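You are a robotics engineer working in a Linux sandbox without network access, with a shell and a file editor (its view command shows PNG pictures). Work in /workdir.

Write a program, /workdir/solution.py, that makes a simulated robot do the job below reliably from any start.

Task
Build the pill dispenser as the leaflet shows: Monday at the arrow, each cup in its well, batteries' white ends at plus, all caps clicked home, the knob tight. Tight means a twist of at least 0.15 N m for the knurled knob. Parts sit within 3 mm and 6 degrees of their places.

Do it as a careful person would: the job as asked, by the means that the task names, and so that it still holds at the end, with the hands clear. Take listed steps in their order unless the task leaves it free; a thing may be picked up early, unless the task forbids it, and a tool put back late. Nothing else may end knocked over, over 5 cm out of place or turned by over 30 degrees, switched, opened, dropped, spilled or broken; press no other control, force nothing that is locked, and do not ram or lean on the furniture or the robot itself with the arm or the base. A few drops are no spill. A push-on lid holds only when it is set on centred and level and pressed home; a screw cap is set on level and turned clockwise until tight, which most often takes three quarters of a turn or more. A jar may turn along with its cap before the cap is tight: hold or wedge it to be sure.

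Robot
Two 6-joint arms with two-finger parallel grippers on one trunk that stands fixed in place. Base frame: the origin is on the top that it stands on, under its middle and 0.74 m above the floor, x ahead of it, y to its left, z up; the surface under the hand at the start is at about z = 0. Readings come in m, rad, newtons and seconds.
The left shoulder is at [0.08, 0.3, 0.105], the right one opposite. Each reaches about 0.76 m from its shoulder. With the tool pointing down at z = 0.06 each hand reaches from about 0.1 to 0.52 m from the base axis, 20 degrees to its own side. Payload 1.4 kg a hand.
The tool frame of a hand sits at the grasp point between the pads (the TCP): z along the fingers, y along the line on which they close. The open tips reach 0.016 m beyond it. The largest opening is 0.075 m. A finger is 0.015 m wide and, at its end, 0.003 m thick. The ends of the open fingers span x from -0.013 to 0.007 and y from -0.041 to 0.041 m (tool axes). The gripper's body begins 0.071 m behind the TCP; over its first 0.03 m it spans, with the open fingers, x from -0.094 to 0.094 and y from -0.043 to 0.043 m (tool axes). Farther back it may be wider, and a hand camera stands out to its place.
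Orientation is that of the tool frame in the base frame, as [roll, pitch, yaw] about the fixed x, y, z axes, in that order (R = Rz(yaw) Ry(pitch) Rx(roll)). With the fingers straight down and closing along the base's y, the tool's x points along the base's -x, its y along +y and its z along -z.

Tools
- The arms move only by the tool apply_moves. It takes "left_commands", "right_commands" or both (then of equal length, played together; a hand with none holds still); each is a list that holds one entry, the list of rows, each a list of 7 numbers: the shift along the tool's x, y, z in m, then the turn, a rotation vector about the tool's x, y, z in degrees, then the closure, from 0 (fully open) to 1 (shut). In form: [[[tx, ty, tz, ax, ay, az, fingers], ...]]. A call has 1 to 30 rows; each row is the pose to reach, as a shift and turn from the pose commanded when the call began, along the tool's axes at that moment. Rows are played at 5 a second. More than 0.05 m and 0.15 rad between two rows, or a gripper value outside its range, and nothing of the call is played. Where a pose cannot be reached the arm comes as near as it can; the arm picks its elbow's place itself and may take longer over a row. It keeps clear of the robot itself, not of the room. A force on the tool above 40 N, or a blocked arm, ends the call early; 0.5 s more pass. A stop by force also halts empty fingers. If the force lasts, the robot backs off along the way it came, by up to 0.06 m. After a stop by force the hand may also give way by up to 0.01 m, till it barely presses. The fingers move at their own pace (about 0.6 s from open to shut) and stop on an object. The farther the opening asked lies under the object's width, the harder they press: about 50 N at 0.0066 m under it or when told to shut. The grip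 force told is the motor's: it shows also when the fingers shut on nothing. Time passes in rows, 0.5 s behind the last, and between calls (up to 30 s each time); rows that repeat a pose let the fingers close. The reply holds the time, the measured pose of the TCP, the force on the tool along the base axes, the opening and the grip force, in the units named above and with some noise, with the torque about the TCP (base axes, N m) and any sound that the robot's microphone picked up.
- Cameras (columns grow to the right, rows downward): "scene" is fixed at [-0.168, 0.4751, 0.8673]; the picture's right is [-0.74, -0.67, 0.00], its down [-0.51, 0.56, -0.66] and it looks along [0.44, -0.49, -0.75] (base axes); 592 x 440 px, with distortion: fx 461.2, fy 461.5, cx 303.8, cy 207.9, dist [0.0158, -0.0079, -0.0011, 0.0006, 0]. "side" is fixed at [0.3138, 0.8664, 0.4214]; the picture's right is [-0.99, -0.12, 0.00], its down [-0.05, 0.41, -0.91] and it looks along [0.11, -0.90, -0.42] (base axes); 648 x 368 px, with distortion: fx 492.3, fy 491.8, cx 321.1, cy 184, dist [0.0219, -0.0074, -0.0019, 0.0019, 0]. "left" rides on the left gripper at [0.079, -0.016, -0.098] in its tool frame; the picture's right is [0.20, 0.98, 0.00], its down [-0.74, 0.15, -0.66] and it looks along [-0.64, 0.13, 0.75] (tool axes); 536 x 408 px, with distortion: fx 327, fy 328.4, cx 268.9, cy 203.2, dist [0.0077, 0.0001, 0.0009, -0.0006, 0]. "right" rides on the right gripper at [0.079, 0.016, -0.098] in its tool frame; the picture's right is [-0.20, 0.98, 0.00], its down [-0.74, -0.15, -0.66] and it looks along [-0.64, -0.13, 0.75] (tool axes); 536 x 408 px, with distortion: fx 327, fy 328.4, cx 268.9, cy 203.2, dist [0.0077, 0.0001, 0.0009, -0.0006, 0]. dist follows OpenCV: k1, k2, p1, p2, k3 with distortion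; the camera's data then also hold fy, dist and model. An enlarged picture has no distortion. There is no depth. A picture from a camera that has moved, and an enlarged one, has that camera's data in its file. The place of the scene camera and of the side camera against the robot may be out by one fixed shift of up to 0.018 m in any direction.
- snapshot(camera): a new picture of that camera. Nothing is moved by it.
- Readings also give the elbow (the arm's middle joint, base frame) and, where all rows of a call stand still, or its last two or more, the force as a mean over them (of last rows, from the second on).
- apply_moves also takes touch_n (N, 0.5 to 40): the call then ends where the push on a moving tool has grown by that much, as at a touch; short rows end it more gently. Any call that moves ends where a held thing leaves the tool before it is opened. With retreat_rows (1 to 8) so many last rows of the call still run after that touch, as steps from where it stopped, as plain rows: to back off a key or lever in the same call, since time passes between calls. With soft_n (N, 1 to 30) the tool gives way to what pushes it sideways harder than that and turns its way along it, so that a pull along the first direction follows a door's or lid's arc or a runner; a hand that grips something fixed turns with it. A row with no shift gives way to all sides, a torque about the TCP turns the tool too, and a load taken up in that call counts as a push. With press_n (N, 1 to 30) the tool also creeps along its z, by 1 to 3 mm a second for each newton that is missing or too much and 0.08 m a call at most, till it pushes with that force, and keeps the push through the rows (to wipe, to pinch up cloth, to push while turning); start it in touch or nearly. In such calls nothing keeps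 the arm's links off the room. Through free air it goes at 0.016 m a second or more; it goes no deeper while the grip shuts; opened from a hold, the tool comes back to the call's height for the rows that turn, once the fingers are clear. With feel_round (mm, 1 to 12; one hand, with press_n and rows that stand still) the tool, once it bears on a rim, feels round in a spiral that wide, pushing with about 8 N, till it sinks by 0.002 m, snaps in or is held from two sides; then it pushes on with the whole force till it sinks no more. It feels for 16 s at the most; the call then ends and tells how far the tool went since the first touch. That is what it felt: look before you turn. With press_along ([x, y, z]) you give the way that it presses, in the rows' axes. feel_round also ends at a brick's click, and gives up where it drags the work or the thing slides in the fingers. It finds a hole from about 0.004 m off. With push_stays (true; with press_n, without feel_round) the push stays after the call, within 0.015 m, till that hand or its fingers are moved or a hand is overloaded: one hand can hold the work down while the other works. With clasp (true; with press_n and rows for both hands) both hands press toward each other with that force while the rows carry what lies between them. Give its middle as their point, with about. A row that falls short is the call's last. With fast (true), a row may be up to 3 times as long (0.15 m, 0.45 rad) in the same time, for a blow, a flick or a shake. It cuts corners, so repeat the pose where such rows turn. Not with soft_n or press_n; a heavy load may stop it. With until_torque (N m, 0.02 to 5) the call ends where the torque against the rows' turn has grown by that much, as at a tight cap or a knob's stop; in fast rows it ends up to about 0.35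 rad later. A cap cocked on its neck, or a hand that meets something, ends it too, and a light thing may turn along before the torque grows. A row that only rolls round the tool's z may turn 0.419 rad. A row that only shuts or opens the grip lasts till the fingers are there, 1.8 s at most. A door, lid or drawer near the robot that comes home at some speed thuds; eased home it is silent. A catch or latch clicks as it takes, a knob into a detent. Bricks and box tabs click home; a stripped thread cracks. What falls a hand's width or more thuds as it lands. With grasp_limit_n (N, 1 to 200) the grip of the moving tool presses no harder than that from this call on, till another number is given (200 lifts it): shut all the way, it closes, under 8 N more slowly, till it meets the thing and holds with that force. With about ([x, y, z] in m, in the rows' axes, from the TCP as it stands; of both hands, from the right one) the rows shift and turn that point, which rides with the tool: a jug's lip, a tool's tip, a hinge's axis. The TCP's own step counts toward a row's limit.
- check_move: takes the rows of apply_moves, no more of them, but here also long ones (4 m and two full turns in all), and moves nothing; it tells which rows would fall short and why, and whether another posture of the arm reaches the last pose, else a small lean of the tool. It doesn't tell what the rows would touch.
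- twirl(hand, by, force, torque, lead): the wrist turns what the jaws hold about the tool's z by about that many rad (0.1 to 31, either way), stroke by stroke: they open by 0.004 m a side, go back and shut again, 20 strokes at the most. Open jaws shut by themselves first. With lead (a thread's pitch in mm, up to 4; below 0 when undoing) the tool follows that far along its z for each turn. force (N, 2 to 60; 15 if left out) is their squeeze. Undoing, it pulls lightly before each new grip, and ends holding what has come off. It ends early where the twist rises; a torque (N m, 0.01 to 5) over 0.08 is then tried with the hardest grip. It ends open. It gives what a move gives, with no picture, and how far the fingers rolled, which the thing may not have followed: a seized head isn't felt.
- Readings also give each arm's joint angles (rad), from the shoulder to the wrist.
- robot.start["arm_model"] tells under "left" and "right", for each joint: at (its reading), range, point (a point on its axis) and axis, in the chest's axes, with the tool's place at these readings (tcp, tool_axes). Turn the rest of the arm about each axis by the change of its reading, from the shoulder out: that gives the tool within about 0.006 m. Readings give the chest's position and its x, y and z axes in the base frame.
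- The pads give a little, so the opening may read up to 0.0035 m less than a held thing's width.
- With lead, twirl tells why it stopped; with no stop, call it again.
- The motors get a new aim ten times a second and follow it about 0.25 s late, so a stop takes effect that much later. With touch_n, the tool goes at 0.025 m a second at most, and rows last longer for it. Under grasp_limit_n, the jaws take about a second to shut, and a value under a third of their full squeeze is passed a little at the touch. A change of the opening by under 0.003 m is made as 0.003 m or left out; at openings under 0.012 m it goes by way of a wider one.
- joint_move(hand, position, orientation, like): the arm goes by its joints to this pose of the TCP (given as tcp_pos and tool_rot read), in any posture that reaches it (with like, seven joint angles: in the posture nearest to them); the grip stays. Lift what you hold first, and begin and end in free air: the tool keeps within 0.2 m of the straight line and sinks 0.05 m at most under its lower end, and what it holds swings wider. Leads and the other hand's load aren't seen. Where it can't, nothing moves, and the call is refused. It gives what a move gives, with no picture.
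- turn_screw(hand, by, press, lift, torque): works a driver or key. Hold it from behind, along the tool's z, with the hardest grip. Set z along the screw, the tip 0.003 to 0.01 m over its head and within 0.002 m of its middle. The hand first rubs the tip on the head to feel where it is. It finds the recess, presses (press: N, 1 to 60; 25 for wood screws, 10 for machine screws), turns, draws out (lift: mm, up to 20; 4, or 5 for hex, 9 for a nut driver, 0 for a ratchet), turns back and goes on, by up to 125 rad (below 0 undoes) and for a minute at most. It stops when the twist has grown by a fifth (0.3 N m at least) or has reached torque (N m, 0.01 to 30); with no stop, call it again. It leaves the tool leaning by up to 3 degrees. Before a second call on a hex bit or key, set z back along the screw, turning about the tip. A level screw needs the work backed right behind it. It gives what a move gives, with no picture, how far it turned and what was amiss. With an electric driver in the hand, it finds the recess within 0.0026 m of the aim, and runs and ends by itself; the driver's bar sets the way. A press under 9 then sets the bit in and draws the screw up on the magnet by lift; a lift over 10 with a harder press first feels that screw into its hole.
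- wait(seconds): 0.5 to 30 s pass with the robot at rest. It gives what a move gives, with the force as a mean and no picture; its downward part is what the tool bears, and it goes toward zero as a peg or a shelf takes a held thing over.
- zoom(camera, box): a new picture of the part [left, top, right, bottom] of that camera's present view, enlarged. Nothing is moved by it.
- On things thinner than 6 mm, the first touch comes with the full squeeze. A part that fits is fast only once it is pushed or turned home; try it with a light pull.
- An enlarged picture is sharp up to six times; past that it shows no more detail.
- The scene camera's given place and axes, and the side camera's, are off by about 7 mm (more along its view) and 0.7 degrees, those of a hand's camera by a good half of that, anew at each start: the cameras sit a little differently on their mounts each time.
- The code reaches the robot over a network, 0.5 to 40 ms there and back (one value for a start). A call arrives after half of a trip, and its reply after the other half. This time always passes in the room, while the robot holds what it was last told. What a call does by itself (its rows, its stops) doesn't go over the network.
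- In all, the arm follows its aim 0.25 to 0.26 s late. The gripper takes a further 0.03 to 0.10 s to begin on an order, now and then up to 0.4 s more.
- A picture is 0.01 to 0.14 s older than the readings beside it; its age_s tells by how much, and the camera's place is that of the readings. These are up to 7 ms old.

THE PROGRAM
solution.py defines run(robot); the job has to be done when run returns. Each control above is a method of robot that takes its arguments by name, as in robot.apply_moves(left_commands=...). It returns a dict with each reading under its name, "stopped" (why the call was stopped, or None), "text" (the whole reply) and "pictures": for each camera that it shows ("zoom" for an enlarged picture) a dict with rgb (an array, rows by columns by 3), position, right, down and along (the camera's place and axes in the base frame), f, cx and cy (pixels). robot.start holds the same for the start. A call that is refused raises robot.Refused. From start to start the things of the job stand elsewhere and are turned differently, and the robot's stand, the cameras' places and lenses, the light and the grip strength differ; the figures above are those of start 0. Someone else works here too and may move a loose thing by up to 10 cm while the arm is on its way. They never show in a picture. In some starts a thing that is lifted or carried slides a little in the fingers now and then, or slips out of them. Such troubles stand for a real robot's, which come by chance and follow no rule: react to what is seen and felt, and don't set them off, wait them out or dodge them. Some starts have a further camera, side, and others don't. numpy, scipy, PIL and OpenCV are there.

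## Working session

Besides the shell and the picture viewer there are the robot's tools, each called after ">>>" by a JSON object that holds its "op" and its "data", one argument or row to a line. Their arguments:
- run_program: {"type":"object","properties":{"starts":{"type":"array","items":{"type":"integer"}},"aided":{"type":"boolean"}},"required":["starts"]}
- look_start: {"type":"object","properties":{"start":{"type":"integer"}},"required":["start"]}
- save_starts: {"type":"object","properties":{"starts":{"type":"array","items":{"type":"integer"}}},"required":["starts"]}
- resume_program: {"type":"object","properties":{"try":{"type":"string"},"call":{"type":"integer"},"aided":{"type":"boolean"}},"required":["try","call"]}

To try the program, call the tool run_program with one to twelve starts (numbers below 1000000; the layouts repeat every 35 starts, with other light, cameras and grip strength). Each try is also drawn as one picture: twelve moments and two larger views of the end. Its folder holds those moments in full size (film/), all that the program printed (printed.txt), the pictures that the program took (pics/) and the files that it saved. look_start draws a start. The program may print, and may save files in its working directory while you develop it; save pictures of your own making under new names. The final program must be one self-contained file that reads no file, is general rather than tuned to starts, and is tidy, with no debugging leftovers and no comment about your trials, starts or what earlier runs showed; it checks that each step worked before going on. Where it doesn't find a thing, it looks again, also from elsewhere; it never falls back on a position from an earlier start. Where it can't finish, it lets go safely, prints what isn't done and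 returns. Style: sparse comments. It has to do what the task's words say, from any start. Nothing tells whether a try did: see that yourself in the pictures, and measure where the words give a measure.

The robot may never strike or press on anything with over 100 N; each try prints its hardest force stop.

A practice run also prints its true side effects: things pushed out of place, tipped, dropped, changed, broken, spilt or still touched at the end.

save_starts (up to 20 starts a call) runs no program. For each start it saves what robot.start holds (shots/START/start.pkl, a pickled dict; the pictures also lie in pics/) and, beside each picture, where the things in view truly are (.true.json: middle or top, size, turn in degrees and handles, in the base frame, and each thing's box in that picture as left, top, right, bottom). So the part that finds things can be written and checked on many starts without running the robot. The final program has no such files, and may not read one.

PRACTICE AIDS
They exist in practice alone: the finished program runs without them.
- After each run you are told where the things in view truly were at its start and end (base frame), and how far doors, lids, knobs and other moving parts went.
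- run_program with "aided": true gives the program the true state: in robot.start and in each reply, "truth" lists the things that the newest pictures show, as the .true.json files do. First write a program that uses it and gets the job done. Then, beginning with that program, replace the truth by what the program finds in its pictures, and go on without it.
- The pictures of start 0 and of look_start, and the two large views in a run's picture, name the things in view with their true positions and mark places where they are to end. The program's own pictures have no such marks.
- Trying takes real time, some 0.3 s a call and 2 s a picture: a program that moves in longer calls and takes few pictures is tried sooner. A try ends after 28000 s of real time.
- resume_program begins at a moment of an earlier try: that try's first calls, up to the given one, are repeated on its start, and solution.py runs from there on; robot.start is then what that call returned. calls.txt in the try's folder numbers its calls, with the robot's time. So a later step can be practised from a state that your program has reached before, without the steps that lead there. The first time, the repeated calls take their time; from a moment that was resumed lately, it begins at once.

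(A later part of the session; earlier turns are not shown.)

```bash
cd /workdir; wc -l src/*.py; cat src/80_job.py
```

```text
   125 src/10_geom.py
   151 src/20_solids.py
   167 src/30_parts.py
   243 src/40_vision.py
   258 src/50_arm.py
   336 src/60_plan.py
   152 src/70_watch.py
   193 src/75_search.py
   360 src/80_job.py
  1985 total

# ---------------------------------------------------------------- the job

TIGHT = 0.25
PITCH = 1.25 * MM
TRIES = 9


class Handler(Searcher):
    """Picks parts up and puts them down."""

    def __init__(self, robot):
        super().__init__(robot)
        self.aimed = None  # the arm that is at work and the pose that it makes for

    def lower(self, arm, T, heights, free=False):
        """Steps down through these heights above T; tells whether it got through them untouched."""
        for height in heights:
            short = arm.glide(shift(z=height) @ T, free=free)
            if free and short[2] < -5 * MM and not arm.cut_short:
                short = arm.glide(shift(z=height - 2 * MM) @ T, free=True) + 2 * MM
            if arm.cut_short or short[2] < (-5 if free else -3.2) * MM:
                return False
        return True

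    def approach(self, arm, T, height):
        """Comes down through free air to that height above T."""
        start = (arm.pose - T)[2, 3] - height
        steps = np.r_[np.arange(start, 0.018, -0.025), [step for step in (0.009, 0.004) if step < start - MM], 0] + height
        if not self.lower(arm, T, steps, free=True):
            raise Trouble('something is in the way')

    @staticmethod
    def centre(arm, T, heights, tolerance):
        """Sinks in small steps, which keep the joints from sticking, till the tool is right over T."""
        for height in heights:
            miss = norm(arm.glide(shift(z=height) @ T, free=True)[:2])
            if miss < tolerance:
                break
        if miss > 4 * MM:
            raise Trouble("the hand doesn't get to its place")

    def rise(self, arm, least):
        """Goes straight up or, where the arm can't, lifts its shoulder."""
        try:
            arm.glide(self.above(arm, arm.pose, least, arm.gap))
        except NoWay:
            arm.play(arm.rows_to(arm.q - [0, least / norm((arm.pose[:3, 3] - arm.foot)[:2]), 0, 0, 0, 0]))

    def sight_part(self, arm, part, mm, height):
        """Looks at a part that is to be gripped; returns its pose as this arm has to reckon with it."""
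        thing = self.base if part.home else part.carrier or part
        guess = shift(z=height) @ thing.pose
        view = arm.view(thing.hull(guess, 3 * mm * MM + 4 * MM))
        degrees = 0.01 if not thing.turns else 1 if part is self.cover else mm
        fit = self.refit(arm, [view], thing, guess, mm, degrees, min(mm, 3))
        if fit.count < 20:
            raise Trouble(f'the {thing.name} is hidden')
        if fit.score < 0.28:
            raise Lost(thing)
        thing.place = levelled(fit.T, thing.place[2, 3])
        if part.carrier and self.refit(arm, [view], part, fit.T @ shift(z=STAND), 2, 0.01).score < 0.18:
            part.place, part.carrier = thing.place, None
            raise Lost(part)
        return shift(z=(fit.T - thing.place)[2, 3]) @ part.pose

    @staticmethod
    def shut(arm, part, width, slack=2.5 * MM):
        arm.play([arm.q])
        arm.set_gap(0, grasp_limit_n=part.squeeze)
        if abs(arm.gap - width + 1.2 * MM) > slack:
            raise Trouble('missed the ' + part.name)

    @staticmethod
    def squared(part, pose, hand):
        """The pose that a part takes when the pads have turned it to face them."""
        axis, pinch = hand[:3, 1], shift(*apply(hand, PINCH))
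        sides = np.r_[pose[:3, :2].T, -pose[:3, :2].T] if part.ways else unit(axis[None] * [1, 1, 0])
        turn = np.cross(sides[(sides @ axis).argmax()], axis)
        return nudged(pinch, np.r_[0, 0, 0, unit(turn) * np.arcsin(norm(turn))]) @ inv(pinch) @ pose

    def grasp(self, arm, part, makeshift=None):
        G, gap, width = makeshift or (grasps(part)[arm.choice[1:]], opening(part), part.width)
        self.aimed = arm, part.pose @ G
        self.travel(arm, self.above(arm, part.pose @ G, HOVER, gap), gap)
        pose = self.sight_part(arm, part, 6, 0)
        self.approach(arm, pose @ G, min(part.height - part.tip, 0.016) + 0.004)
        pose = self.sight_part(arm, part, 2.1, (pose - part.pose)[2, 3])
        self.approach(arm, pose @ G, 1.5 * MM)
        self.centre(arm, pose @ G, np.array([1, 0.5, 0]) * MM, 1 * MM)
        self.shut(arm, part, width, (5 if makeshift else 2.5) * MM)
        view = arm.view(part.hull(pose, 0.02 if makeshift else 0.008))
        if makeshift:
            pose = self.squared(part, pose, view.hand)
        pose = shift(*-(inv(view.hand) @ pose)[1, 3] * view.hand[:3, 1]) @ pose
        degrees = 0.01 if not part.turns else 0.7 if part is self.cover else 2
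        flimsy = part is self.washer
        fit = self.refit(arm, [view], part, pose, 2.1 if makeshift or flimsy else 0.3, degrees, 0.3, 3 if flimsy else 0.1)
        arm.load, arm.grip = part, inv(view.hand) @ fit.T
        if part.carrier:
            part.place, part.carrier = part.pose, None

    def put_down(self, arm, pose):
        part, T = arm.load, pose @ inv(arm.grip)
        self.travel(arm, self.above(arm, T, HOVER, arm.gap))
        self.sight_grip(arm, arm.view(part.hull(arm.pose @ arm.grip, 0.012)))
        T = pose @ inv(arm.grip)
        self.approach(arm, T, 0.01)
        self.lower(arm, T, np.arange(7.5, -13, -2.5) * MM)
        part.place = levelled(arm.pose @ arm.grip)
        self.let_go(arm, 22 * MM)

    def let_go(self, arm, spare):
        arm.play([arm.q])
        arm.load = None
        arm.set_gap(min(arm.gap + 1 * MM + spare, OPEN))
        self.rise(arm, HOVER)

    def take_anyhow(self, part):
        """Takes a part, or keeps it, in a grip that only does for moving it to a better place."""
        arm = self.holder(part)
        if not arm:
            arm, *makeshift = self.makeshift_move(part)
            self.grasp(arm, part, makeshift)
        arm.choice = None
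        self.rise(arm, HOVER)

    def fetch(self, part):
        """Takes a part in a grip that also does for its seat; returns the arm and the part's place on its host."""
        for _ in range(5):
            arm = self.holder(part)
            if arm and arm.choice is None:
                self.put_down(arm, self.resting_place(arm))
            if part is self.cover and not self.holder(part):
                self.inspect(part)
            if part is self.washer and not (part.carrier or self.holder(part)):
                part.tip = -1.5 * MM  # off its stand, it is pinched with the fingertips on what it lies on
            try:
                arm, target, final = self.next_move(part)
            except NoWay:
                if part is self.washer:
                    raise
                self.take_anyhow(part)
                continue
            if arm.load is None:
                self.grasp(arm, part)
                self.rise(arm, HOVER)
            if final:
                return arm, target
            self.put_down(arm, target)
        raise Trouble('no grip brings the ' + part.name + ' to its seat')

    def back_off(self):
        """Lifts both hands clear of what they were at."""
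        for arm in self.arms:
            if arm.load and arm.load.home:
                arm.load = None
            if self.headroom(arm, arm.q) < 0:
                arm.play([arm.q], None if arm.load or arm.gap < 5 * MM else min(arm.gap + 8 * MM, OPEN))
                self.rise(arm, HOVER)


class Job(Handler):
    """Puts the parts together."""

    def sight_host(self, arm, views, host, guess, mm):
        """Fits what a part is built onto; returns its pose as this arm has to reckon with it."""
        fit = self.refit(arm, views, host, guess, mm, 1.5 if host is self.base else 3, 3 if mm > 2 else 1)
        if fit.count < 40:
            return guess
        if fit.score < 0.25:
            raise Lost(self.base)
        if host is not self.base:
            play = (4.5 if host is not self.cover else 1) * DEG
            host.place = host.seat @ flat(0, 0, np.clip(yaw_of(inv(self.base.pose) @ fit.T), -play, play))
        self.base.place = levelled(fit.T if host is self.base else fit.T @ inv(host.place))
        return fit.T

    def sight_seat(self, arm, target, seat, mm):
        """Looks at the held part and its host; returns the seat's pose."""
        part = arm.load
        both = np.r_[part.hull(seat, 0.02), part.hull(arm.pose @ arm.grip, 0.005)]
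        views = [arm.view()] + ([arm.view(both)] if part.radius < 0.05 else [])
        self.sight_grip(arm, views[-1])
        return self.sight_host(arm, views, part.host, levelled(seat, seat[2, 3]) @ inv(target), mm) @ target

    def insert(self, arm, target):
        """Brings the held part down into its seat; returns the seat's pose."""
        part = arm.load
        seat = part.host.pose @ target
        self.aimed = arm, self.raised(part, seat) @ grasps(part)[arm.choice[1:]]
        self.travel(arm, self.above(arm, seat @ inv(arm.grip), self.lift_over(part), arm.gap))
        seat = self.sight_seat(arm, target, seat, 4)
        # What a single camera misjudges most is distance, so later tries go mainly farther and nearer.
        for aside in np.array([(0, 0), (0, 0), (-1.8, 0), (1.8, 0), (-3.5, 0), (0, 1.8), (0, -1.8), (3.5, 0)]) * MM:
            self.approach(arm, seat @ inv(arm.grip), part.entry + 0.004)
            seat = self.sight_seat(arm, target, seat, 1.5)
            T = shift(*aside @ unit(arm.pose[:2, :2].T)) @ seat @ inv(arm.grip)
            self.centre(arm, T, np.array([3, 2.5, 2, 1.5]) * MM + part.entry, 0.55 * MM)
            self.lower(arm, T, np.arange(part.entry - 1 * MM, part.proud - 7 * MM, -2.5 * MM))
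            if part is self.cover and self.height_over(arm, seat) < 9 * MM:
                self.wiggle(arm, seat)
            if self.is_seated(arm, seat):
                seat = self.sight_seat(arm, target, seat, 1)
                if self.is_seated(arm, seat) and (not part.snaps or self.snap(arm)):
                    return seat
            arm.glide(shift(z=part.entry + 0.012) @ T)
        arm.choice = None
        raise Trouble(f"the {part.name} doesn't go in")

    def wiggle(self, arm, seat):
        """Turns the held part to and fro under a light push, so that its tab drops between the keys."""
        for turns in ((0, 4), (4, -4), (-4, 0)):
            height = self.height_over(arm, seat) - 1 * MM
            arm.follow(seat @ flat(0, 0, np.linspace(*turns, 9) * DEG, height) @ inv(arm.grip), force=4)

    @staticmethod
    def height_over(arm, seat):
        return (inv(seat) @ arm.pose @ arm.grip)[2, 3]

    def is_seated(self, arm, seat):
        part, off = arm.load, (inv(seat) @ arm.pose @ arm.grip)[:3, 3]
        return norm(off[:2]) < 4.5 * MM and -6 * MM < off[2] < part.proud + (3.5 if part.snaps else 2.5) * MM

    def snap(self, arm):
        clicks = arm.clicks
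        for force in (12, 18, 25, 32):
            arm.push(force)
            if arm.clicks > clicks:
                return True
        return False

    def shows_at(self, arm, view, part, pose, least):
        fit = self.refit(arm, [view], part, pose, 1.5, 2 if part.turns else 0.01, 1.5)
        return fit.score > least and norm(between(pose, fit.T)[:3]) < 4.5 * MM

    def is_there(self, part):
        """Whether a fresh look shows a part at its place on the base."""
        place = inv(self.base.pose) @ part.pose
        arm, view = self.look_at(part)
        return self.shows_at(arm, view, part, self.sight_host(arm, [view], self.base, self.base.pose, 4) @ place, 0.3)

    def stays(self, arm, part, seat):
        """Whether a part that was let go is seen in its seat, by this hand or in a second look."""
        return self.shows_at(arm, arm.view(part.hull(seat, 0.02)), part, seat, 0.4) or self.is_there(part)

    def look_in_seat(self, part):
        """Looks for a part that was lost over its seat. All but the washer are taken out again, to be set in properly."""
        seat = part.host.pose @ part.seat @ shift(z=0 if part is self.washer else part.proud)
        if part.place is not None and norm((part.place - seat)[:2, 3]) < 0.03:
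            part.place = seat
            if self.is_there(part):
                self.lost.discard(part)
                if part is self.washer:
                    part.place, part.home = part.seat, True

    def fit_in(self, part):
        self.locate(self.base)
        if part in self.lost:
            self.look_in_seat(part)
        if part.home:
            return
        self.locate(part.carrier or part)
        arm, target = self.fetch(part)
        seat = self.insert(arm, target)
        part.place, part.home = target, True
        if part is self.knob:
            part.place = target @ shift(z=part.proud)
            return
        self.let_go(arm, 8 * MM)
        if not part.snaps and not self.stays(arm, part, seat):
            part.place, part.home = levelled(seat), False
            raise Lost(part)

    def tighten(self, knob):
        """Turns the knob home stroke by stroke, about the stud whatever the tool's tilt, till it twice resists."""
        arm = self.holder(knob)
        if not arm:
            self.locate(self.base)
            costs = self.seat_costs(knob)
            choice = np.unravel_index(costs.argmin(), costs.shape)
            arm = self.arms[choice[0]]
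            arm.choice = choice
            self.give_way(arm)
            self.grasp(arm, knob)
        gap, held = opening(knob, 12 * MM), arm.pose @ arm.grip
        proud, turns = (knob.place - knob.seat)[2, 3], np.arange(-12, 13) * 0.12
        poses = levelled(held, held[2, 3] - proud) @ flat(0, 0, turns) @ inv(arm.grip)
        fine = np.isfinite(self.effort(arm, shift(z=proud) @ poses, 0.02, gap, self.obstacles()))
        low, high = 13 - np.argmin(np.r_[fine[12::-1], False]), 11 + np.argmin(np.r_[fine[12:], False])
        poses, stroke, stops = poses[min(low, 10):max(high, 14) + 1], poses[min(low, 10):12], 0
        for _ in range(70):
            before = arm.pose
            arm.follow(shift(z=proud) @ stroke[::-1], force=3, until_torque=TIGHT)
            proud = max(proud - PITCH * abs(yaw_of(arm.pose @ inv(before))) / (2 * np.pi), 0)
            knob.place, stops = knob.seat @ shift(z=proud), stops + 1 if arm.stopped else 0
            if stops == 2:
                self.let_go(arm, 12 * MM)
                return
            at = abs(yaw_of(poses @ inv(arm.pose))).argmin()
            arm.play([arm.q])
            arm.set_gap(gap)
            arm.follow(shift(z=proud) @ poses[[*range(at, len(poses)), -1]], free=True)
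            self.shut(arm, knob, knob.width)
            stroke = poses[:-1]
        raise Trouble("the knob doesn't get tight")

    def persist(self, step, *parts):
        """Does a step, and where it fails tries again from fresh looks; returns the last trouble if all tries fail."""
        troubles = []
        for arm in self.arms:
            arm.shunned = []
        while len(troubles) < TRIES and sum(isinstance(trouble, Missing) for trouble in troubles) < 3:
            try:
                if troubles:
                    self.recover(troubles[-1], regrip=len(troubles) % 3 == 0)
                self.aimed = None
                return step(*parts)
            except (Trouble, self.robot.Refused, ValueError, IndexError) as error:
                troubles.append(error)
        return troubles[-1]

    def recover(self, trouble, regrip):
        if isinstance(trouble, Lost):
            self.lost.add(trouble.part)
        elif self.aimed:
            self.aimed[0].shunned.append((self.aimed[1], 0.5))
        self.back_off()
        for arm in self.arms:
            if regrip:
                arm.choice = None

    def steps(self):
        """What is to be done, as (words, method, parts)."""
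        yield 'find the parts', self.survey, ()
        for part in self.parts:
            yield 'fit the ' + part.name, self.fit_in, (part,)
            if part is self.knob:
                yield 'tighten the knob', self.tighten, (part,)

    def stand_down(self):
        """Puts down what is still held and takes the hands away."""
        self.back_off()
        for arm in self.arms:
            if arm.load:
                self.give_way(arm)
                self.put_down(arm, self.resting_place(arm))
        for arm in self.arms:
            self.rest(arm)


def run(robot):
    job = Job(robot)
    steps = list(job.steps())
    for number, (_, step, parts) in enumerate(steps):
        if trouble := job.persist(step, *parts):
            print(f'Gave up, as {trouble}. Not done:', ', '.join(words for words, _, _ in steps[number:]))
            break
    if trouble := job.persist(job.stand_down):
        print(f'The hands are not clear, as {trouble}.')
```

```bash
cd /workdir; cat src/30_parts.py src/70_watch.py
```

```text
# ---------------------------------------------------------------- the parts (mm, from the middle of each one's foot)

WOOD, WHITE, GREY, DARK, SOOT, BLACK = (170, 115, 62), (235, 232, 222), (78, 78, 80), (50, 46, 44), (35, 32, 30), (0, 0, 0)
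RED, GREEN, BLUE, ORANGE = (220, 45, 38), (52, 110, 64), (40, 92, 113), (214, 89, 12)
SILVER, STEEL, STONE, PILLS = (205, 205, 200), (150, 140, 125), (145, 140, 133), (215, 200, 185)
DAYS = {'Monday': (225, 56, 38), 'Tuesday': (228, 133, 35), 'Wednesday': (205, 168, 22), 'Thursday': (75, 180, 65),
        'Friday': (45, 156, 144), 'Saturday': (40, 68, 150), 'Sunday': (150, 70, 163)}
WELLS = {day: rz(2 * np.pi * k / 7)[:2, 0] * -56.1 for k, day in enumerate(DAYS)}
DECK = 28
STAND = 12 * MM


def base_model():
    top = lambda height: (DECK, DECK + height)
    solids = [disc(92, (0, DECK), WHITE, fillet=3, edges='s'),
              box((-172, 0), (-77.8, 77.8), (0, DECK), WHITE, fillet=3, edges='s'),
              box((-161, -111), (9.6, 62.4), top(2.1), DARK, edges='sf'),
              box((-165.4, -148.6), (-64.9, -15.1), top(0.2), (180, 188, 140)),
              Solid(top(0.2), RED, [(-106.5, -9), (-117.9, 1.7), (-117.9, -19.7)]),
              box((-125.7, -117.9), (-12.7, -5.3), top(0.2), RED),
              disc(10.3, top(6.1), GREY, at=(-122, -50), edges='sf'),
              disc(2.7, top(12.9), WHITE, at=(-122, -50), fillet=2, edges='s'),
              disc(19.9, top(1.4), (120, 118, 115), edges='sf'),
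              block((0, 0), (13.8, 13.8), top(19.2), GREY, edges='sf'),
              disc(4, (DECK, 85), (205, 195, 175), edges=''),
              disc(4, (85, 99.5), GREY, fillet=1, edges='se')]
    solids += [block((-136, y), (50, 2.5), top(14.5), GREY, edges='sf') for y in (8.4, 63.6)]
    solids += [block((-95.1, y), (11.7, 5.7), top(7.1), GREY, edges='sf') for y in (-13.8, 13.8)]
    solids += [block((x, y), (2.8, 5.5), top(9.1), (110, 105, 102), edges='s')
               for x in (-159.6, -141.4, -130.6, -112.4) for y in (17, 55)]
    return solids


def wheel_model():
    solids = [disc(80, (0, 4.2), WHITE, edges='s'), disc(15.2, (4.2, 30), WHITE, edges='s'),
              block((0, 0), (14.8, 14.8), (29.9, 30.05), DARK, edges='sf')]
    return solids + [disc(18.7, (4.2, 13.2), DAYS[day], bore=16.6, at=at, edges='sf') for day, at in WELLS.items()]


def window_and_tab():
    solids = [box((-99.5, -86.5), (-9.5, 9.5), (0, 6.2), RED, edges='sf')]
    for s in (-19.65, 19.65):
        solids += [block((-55.8, s), (41.6, 2.3), (44.5, 48.3), WHITE, edges='s'),
                   block((-55.8 + s, 0), (2.3, 37), (44.5, 48.3), WHITE, edges='s')]
    return solids


def cover_model():
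    return [disc(87, (41.3, 44.8), SILVER, bore=85.3, fillet=0.6, edges='sf'),
            disc(87, (0, 3.7), SILVER, bore=85.3, fillet=0.6, edges='sf'),
            disc(14.7, (42, 58), WHITE, fillet=0.4, edges='sce'), disc(4.7, (57.9, 58.05), (120, 110, 100), edges='sf'),
            disc(86.5, (0, 44.5), None, edges=''), *window_and_tab()]


def finger_model(gap):
    """The faces of the fingers that the hand's camera sees, in the tool frame."""
    solids, inner = [], gap / MM / 2
    back = ry(-2.6 * DEG) @ np.array([[0, 0, 1], [1, 0, 0], [0, 1, 0]])
    for s in (1, -1):
        solids.append(Solid(sorted((-s * inner, -s * (inner + 1))), BLACK, [(5.1, 16), (-5, 16), (-35.4, -25), (7.3, -25)],
                            R=rx(np.pi / 2), edges='sf'))
        for (z0, t0), (z1, t1) in (((0, 3.2), (-27.7, 7.2)), ((-27.7, 7.2), (-56, 17.7))):
            outline = [(s * inner, z0), (s * inner, z1), (s * (inner + t1), z1), (s * (inner + t0), z0)][::s]
            solids.append(Solid((-1, 0), BLACK, outline, at=(5.1, 0, 16), R=back, edges='sf'))
    return solids


LEAFLET = [Solid((-213.4, 213.4), WHITE, [(0, 2.7), (190, 0), (156, 264)], R=rx(np.pi / 2), edges='sf')]
BENCH = LEAFLET + [box((195, 400), (-900, 1500), (0, 900), None), box((-520, 400), (-900, -550), (0, 900), None),
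                   box((-180, 0), (503, 660), (0, 45), None), disc(58, (0, 40), None, at=(-270, 575)),
                   box((-350, 0), (645, 1500), (0, 70), None), box((-10, 400), (645, 1500), (0, 300), None)]
POLE = [disc(62, (0, 70), None, at=(-10, 0)), disc(32, (0, 900), None, at=(-10, 0))]
FEET = [solid for y in (-300, 300) for solid in (block((60, y), (76, 204), (0, 4), None),
                                                 disc(48, (0, 145), None, at=(60, y)))]
MOUNTINGS = POLE + FEET
# Where the robot's own guard against touching itself may begin to hold the arms back
BERTH = [solid for y in (-300, 300) for solid in (block((60, y), (116, 244), (0, 34), None),
                                                  disc(70, (0, 168), None, at=(60, y)))]


class Part:
    """A thing of the job, with how it is gripped and where it belongs.

    width, tip, squeeze: the grip's width, the fingertips' height on the part and the grip's force.
    length: how long the sides are on which it is gripped.
    ways: the number of yaws that the grip may have (0: any); turns: the same for the part in its seat.
    seat: its place on its host; entry: how far above that it first meets the host;
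    proud: how far above it the part may come to rest before it is pushed or screwed home.
    patch: the colour, radius and middle of a round patch by which it is spotted; mottle: how uneven that colour is.
    """

    def __init__(self, name, solids, patch, width=0.0, tip=0.0, squeeze=25.0, ways=0, turns=0, host=None, seat=(0, 0, 0),
                 entry=0.0, proud=0.0, snaps=False, mottle=None, length=None):
        self.name, self.solids, self.host, self.snaps, self.mottle = name, solids, host, snaps, mottle
        self.patch = patch[0], patch[1] * MM, np.multiply(patch[2], MM)
        self.width, self.tip, self.squeeze, self.ways, self.turns = width * MM, tip * MM, squeeze, ways, turns
        self.length = (length or width) * MM
        self.seat, self.entry, self.proud = shift(*np.multiply(seat, MM)), entry * MM, proud * MM
        self.corners = np.concatenate([apply(solid.T, solid.corners) for solid in solids])
        self.radius, self.height = norm(self.corners[:, :2]).max(), self.corners[:, 2].max()
        self.balls = self.filling()
        self.place = None  # its pose on the table, or on its host once it is home
        self.home = False
        self.carrier = None  # the stand that it lies on

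    @property
    def pose(self):
        if self.carrier:
            return None if self.carrier.place is None else self.carrier.place @ shift(z=STAND)
        if self.home:
            return None if self.host.pose is None else self.host.pose @ self.place
        return self.place

    def on(self, *parts):
        """Whether it is one of these, or built onto one."""
        return self in parts or self.carrier in parts or self.home and self.host.on(*parts)

    def filling(self):
        """Balls (x, y, z, radius) that fill the part, for keeping it clear of things."""
        sides = ConvexHull(self.corners[:, :2]).equations
        r = min(max(self.height / 2, 5 * MM), 14 * MM)
        a = np.arange(-8, 9) * 1.3 * r
        balls = vector(*np.meshgrid(a, a, np.unique([r, max(self.height - r, r)])), r).reshape(-1, 4)
        return balls[(balls[:, :2] @ sides[:, :2].T + sides[:, 2]).max(1) < -0.3 * r]

    def hull(self, T, margin):
        return apply(T, np.concatenate([self.corners + step for step in np.r_[EYE, -EYE] * margin]))


def washer_stand():
    solids = [block((0, 0), (40, 40), (0, 4), SOOT, fillet=1, edges='sf'), disc(7.5, (4, 12), SOOT, edges='')]
    return Part('washer stand', solids, (DARK, 23, (0, 0, 4)), turns=4)


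def leaflet_steps():
    """The base and the parts in the leaflet's order."""
    base = Part('base', base_model(), (WHITE, 100, (-30, 0, DECK)), turns=1)
    lying = dict(R=rx(np.pi / 2), at=(0, 0, 7), fillet=0.4, edges='sf')
    cell = [disc(7.2, (-25.1, 9), BLUE, **lying), disc(7.2, (9, 24.3), WHITE, **lying)]
    lens = [disc(14.35, (0, 15), ORANGE, edges='sf'), Dome((15, 24.5), ORANGE, radius=14.3)]
    hatch = [block((0, 0), (57, 64.3), (0, 20.75), STONE, fillet=0.45, edges='sfc')]
    parts = [Part('battery', cell, (BLUE, 12, (0, 8, 8)), 14, 2, 30, ways=2, turns=1, host=base, seat=(x, 36, DECK + 2.1),
                  entry=12.4, proud=5, snaps=True, mottle=0.3, length=49) for x in (-121.5, -150.5)]
    wheel = Part('cup wheel', wheel_model(), (WHITE, 80, (0, 0, 6)), 30.4, 12, 30, turns=1, host=base,
                 seat=(0, 0, DECK + 1.4), entry=17.8)
    parts += [Part('alarm lens', lens, (ORANGE, 16, (0, 0, 12)), 29, 3.5, host=base, seat=(-122, -50, DECK), entry=7,
                   proud=1, snaps=True, mottle=0.24),
              Part('battery hatch', hatch, (STONE, 36, (0, 0, 14)), 56.4, 6, ways=2, turns=2, host=base,
                   seat=(-136, 36, DECK), entry=16, proud=3, snaps=True, length=64), wheel]
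    for day in ('Wednesday', 'Tuesday', 'Monday', 'Sunday', 'Saturday', 'Friday', 'Thursday'):
        cup = [disc(15, (23, 32), DAYS[day], fillet=0.7, edges='sf'), disc(15, (0, 23), PILLS, fillet=3, edges='sf')]
        parts.append(Part(day + ' cup', cup, (DAYS[day], 16, (0, 0, 29)), 30, 16, 14, host=wheel, seat=(*WELLS[day], 4.2),
                          entry=9, mottle=0.11 if day == 'Wednesday' else 0.38))
    cover = Part('cover', cover_model(), (WHITE, 16, (0, 0, 54)), 29.4, 46.5, 35, turns=1, host=base, seat=(0, 0, DECK),
                 entry=29.5)
    lid = [block((0, 0), (41.8, 41.8), (7.5, 9), GREEN, fillet=0.4, edges='sc'), block((0, 0), (36, 36), (0, 7.5), GREEN, edges=''),
           block((0, 0), (13.4, 13.4), (9, 23), GREEN, fillet=1, edges='s')]
    washer = [disc(12.72, (-0.2, 2), STEEL, bore=4.82, fillet=0.45, edges='sfce')]
    parts += [cover,
              Part('washer', washer, (STEEL, 13, (0, 0, 2)), 25.4, -5, host=base, seat=(0, 0, DECK + 58), entry=13.5, proud=7),
              Part('knob', [disc(16.35, (0, 18.7), GREEN, fillet=1, edges='sf')], (GREEN, 18, (0, 0, 12)), 34, 5, host=base,
                   seat=(0, 0, DECK + 60), entry=11.5, proud=7, mottle=0.28),
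              Part('window lid', lid, (GREEN, 24, (0, 0, 10)), 13.4, 11, 30, ways=4, turns=4, host=cover,
                   seat=(-55.8, 0, 42.3), entry=6, proud=3, snaps=True, mottle=0.2)]
    return base, parts


# ---------------------------------------------------------------- looking

class Watcher(Planner):
    """Keeps the places of things, and the arms' errors, up to date from pictures."""

    def __init__(self, robot):
        super().__init__(robot)
        self.marks = []  # (name, pose) of a large part for each spell in which it stood still
        self.sightings = []  # (arm, mark, joint angles, pose before the camera, doubt)

    def scenery(self, arm, part, raised=0.0):
        """What may hide a part from this arm's camera, if the arm has to reckon with the table as raised by so much."""
        held = [] if arm.load in (None, part) else placed(arm.load.solids, arm.pose @ arm.grip)
        return placed(self.things([part]), shift(z=raised)) + held + placed(LEAFLET, self.bench)

    def without_arms(self, view):
        for arm in self.arms:
            for centre, radius in zip(*arm.balls(arm.q, arm.gap)):
                if view.depth(centre) > 0.15:
                    view.hide(centre[None], 0.8 * radius)
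        return view

    def learn(self):
        """Fits the arms' errors and the marks' poses to all sightings; returns how badly each one fits."""
        who, marks, q, seen, doubts = map(np.array, zip(*self.sightings))
        whiten = np.linalg.inv(np.linalg.cholesky(doubts))

        def misses(x):
            poses, drifts = np.empty_like(seen), []
            for k, arm in enumerate(self.arms):
                bias = USUAL + SPREAD * x[17 * k:17 * k + 17]
                poses[who == k] = arm.pose_at(q[who == k], bias) @ arm.mount(bias) @ seen[who == k]
                drifts += list(arm.drift(bias) / (2.5 * MM))
            off = whiten @ between(flat(*x[34:].reshape(-1, 3)[marks].T), poses)[..., None]
            return np.r_[off.ravel(), x[:34], drifts]

        start = [(arm.bias - USUAL) / SPREAD for arm in self.arms] + [np.r_[T[:2, 3], yaw_of(T)] for _, T in self.marks]
        best = least_squares(misses, np.concatenate(start), method='lm', x_scale='jac', max_nfev=600)
        for k, arm in enumerate(self.arms):
            arm.bias = USUAL + SPREAD * best.x[17 * k:17 * k + 17]
        self.marks = [(name, flat(*x)) for (name, _), x in zip(self.marks, best.x[34:].reshape(-1, 3))]
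        return norm(best.fun[:6 * len(q)].reshape(-1, 6))

    def note(self, arm, view, part, fit):
        """Takes a fit of a large part as a sighting; one that doesn't agree with the earlier ones starts a new spell."""
        spells = [k for k, (name, _) in enumerate(self.marks) if name == part.name]
        doubt = fit.doubt + leeway(fit.T, view.hand, [0.4] * 3, [0.12] * 3)
        before = [a.bias for a in self.arms]
        for mark in spells[-1:] + [len(self.marks)]:
            marks = list(self.marks)
            self.marks += [(part.name, levelled(fit.T))] * (mark == len(marks))
            self.sightings.append((self.arms.index(arm), mark, view.q, inv(view.T) @ fit.T, doubt))
            if self.learn().max() < 6:
                part.place = self.marks[mark][1]
                return True
            self.sightings.pop()
            self.marks, self.arms[0].bias, self.arms[1].bias = marks, *before
        return False

    def calibrate(self, arm, mark):
        """Learns the errors of the arm's readings from several views of one large part; returns the views."""
        self.give_way(arm)
        views, good = [], 0
        while good < 6 and len(views) < 10:
            T, cost = self.viewpoints(arm, apply(mark.pose, mark.corners.mean(0)), (0.22, 0.28, 0.35, 0.45),
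                                      (-15, 0, 10, 20, 30, 45, 60), (-20, 0, 20))
            if not len(T):
                return views
            cost += T[:, 2, 2] > -0.8
            if views:
                apart = norm((arm.joints_for(T)[:, None] - [view.q for view in views]) * [1, 1, 1, 1.5, 2, 0.7]).min(1)
                cost -= 2 * np.minimum(apart, 1.2)
            self.travel(arm, T[cost.argmin()])
            picture = arm.view().picture
            if len(arm.finger_views) < 5:
                arm.find_fingers(picture)
            views.append(self.without_arms(arm.view_of(picture)))
            fit = self.relocate(arm, views[-1], mark, 0.07 if len(views) < 3 else 0.03)
            good += fit.score > 0.5 and self.note(arm, views[-1], mark, fit)
        if good < 4:
            raise Trouble(f'the {mark.name} is not seen well enough')
        return views

    @staticmethod
    def loose_fit(view, solids, T, around):
        """Fits a large model, with slack for an arm whose errors are not known yet."""
        doubt = leeway(T, view.T, [2] * 3, [5] * 3) + leeway(T, T, [20, 20, 10], [1, 1, 10])
        return Fit([view], solids, T, doubt, around, 8, Fit([view], solids, T, doubt, around, 14).T)

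    def relocate(self, arm, view, part, reach):
        solids, around = self.whole(part), self.scenery(arm, part)
        starts = slide(view, solids, part.pose @ flat(0, 0, np.array([0, -8, 8]) * DEG), reach, around, 2)
        return max((self.loose_fit(view, solids, T, around) for _, T in starts), key=lambda fit: fit.score,
                   default=Fit([], solids, part.pose, np.eye(6)))

    def refit(self, arm, views, part, guess, mm, degrees, height=0.2, lean=0.1):
        """Fits a part that stands on the table or in its seat, about as far off its guessed place as that."""
        solids, around, view = self.whole(part), self.scenery(arm, part, (guess - part.pose)[2, 3]), views[0]
        doubt = leeway(guess, view.hand, [0.6] * 3, [0.25] * 3) + leeway(guess, guess, [mm, mm, height], [lean, lean, degrees])
        starts = [guess]
        if mm > 2:
            turns = np.array([0, -1, 1])[:3 if degrees > 3 else 1] * degrees * DEG
            starts += [T for _, T in slide(view, solids, guess @ flat(0, 0, turns), 2.5 * mm * MM, around)]
        fits = [Fit(views, solids, guess, doubt, around, 12, start) for start in starts]
        return Fit(views, solids, guess, doubt, around, 6, max(fits, key=lambda fit: fit.score).T)

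    def refit_grip(self, arm, view, mm, degrees):
        """Fits the held part in the hand."""
        part, around = arm.load, self.scenery(arm, arm.load)
        guess, pinch = view.hand @ arm.grip, view.hand @ shift(*PINCH)
        roll = degrees if part is self.washer else 0.3
        doubt = leeway(guess, pinch, [mm, 0.3, mm], [roll, degrees, roll])
        doubt += leeway(guess, guess, [0] * 3, [0, 0, degrees if part.turns and not part.ways else 0.5])
        starts = [guess]
        if mm > 1:
            swung = pinch @ frame(ry(np.array([0, -1, 1, -2, 2]) * degrees * DEG)) @ inv(pinch) @ guess
            starts += [T for _, T in slide(view, part.solids, swung, 2.5 * mm * MM, around, 2)]
        fits = [Fit([view], part.solids, guess, doubt, around, 12, start) for start in starts]
        return Fit([view], part.solids, guess, doubt, around, 6, max(fits, key=lambda fit: fit.score).T)

    def sight_grip(self, arm, view):
        """Follows the held part in the fingers; a slide is believed only where the picture clearly shows it."""
        firm, slid = self.refit_grip(arm, view, 0.4, 0.5), self.refit_grip(arm, view, 3, 6)
        arm.grip = inv(view.hand) @ (slid if slid.score > max(firm.score + 0.15, 0.4) else firm).T

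    def look_at(self, part):
        """A steep view of a part from a free hand."""
        middle, options = apply(part.pose, part.corners.mean(0)), []
        for arm in (arm for arm in self.arms if arm.load is None):
            T, cost = self.viewpoints(arm, middle, (0.22, 0.27, 0.33, 0.42), (-30, -15, 0, 15, 30), (-20, 0, 20))
            options += [(cost[k] + 0.2 * self.random.random(), arm, T[k]) for k in np.argsort(cost)[:3]]
        for _, arm, T in sorted(options, key=lambda option: option[0]):
            try:
                self.give_way(arm)
                self.travel(arm, T, 0.004)
                return arm, self.without_arms(arm.view(part.hull(part.pose, 0.04)))
            except NoWay:
                continue
        raise NoWay('no view of the ' + part.name)

    def inspect(self, part):
        """Fixes the place of a large part; the cover's yaw shows in its window and tab alone."""
        arm, view = self.look_at(part)
        fit = self.relocate(arm, view, part, 0.045)
        if part is self.cover and fit.score > 0.25:
            turned = fit.T @ flat(0, 0, np.arange(0, 360, 4) * DEG)
            for vote, T in slide(view, window_and_tab(), turned, 4 * MM, placed(part.solids[:4], fit.T)):
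                fit = self.refit(arm, [view], part, frame(T[:3, :3], fit.T[:3, 3]), 1.5, 3)
        if fit.score < 0.33:
            raise Lost(part)
        part.place = levelled(fit.T, part.place[2, 3])
```

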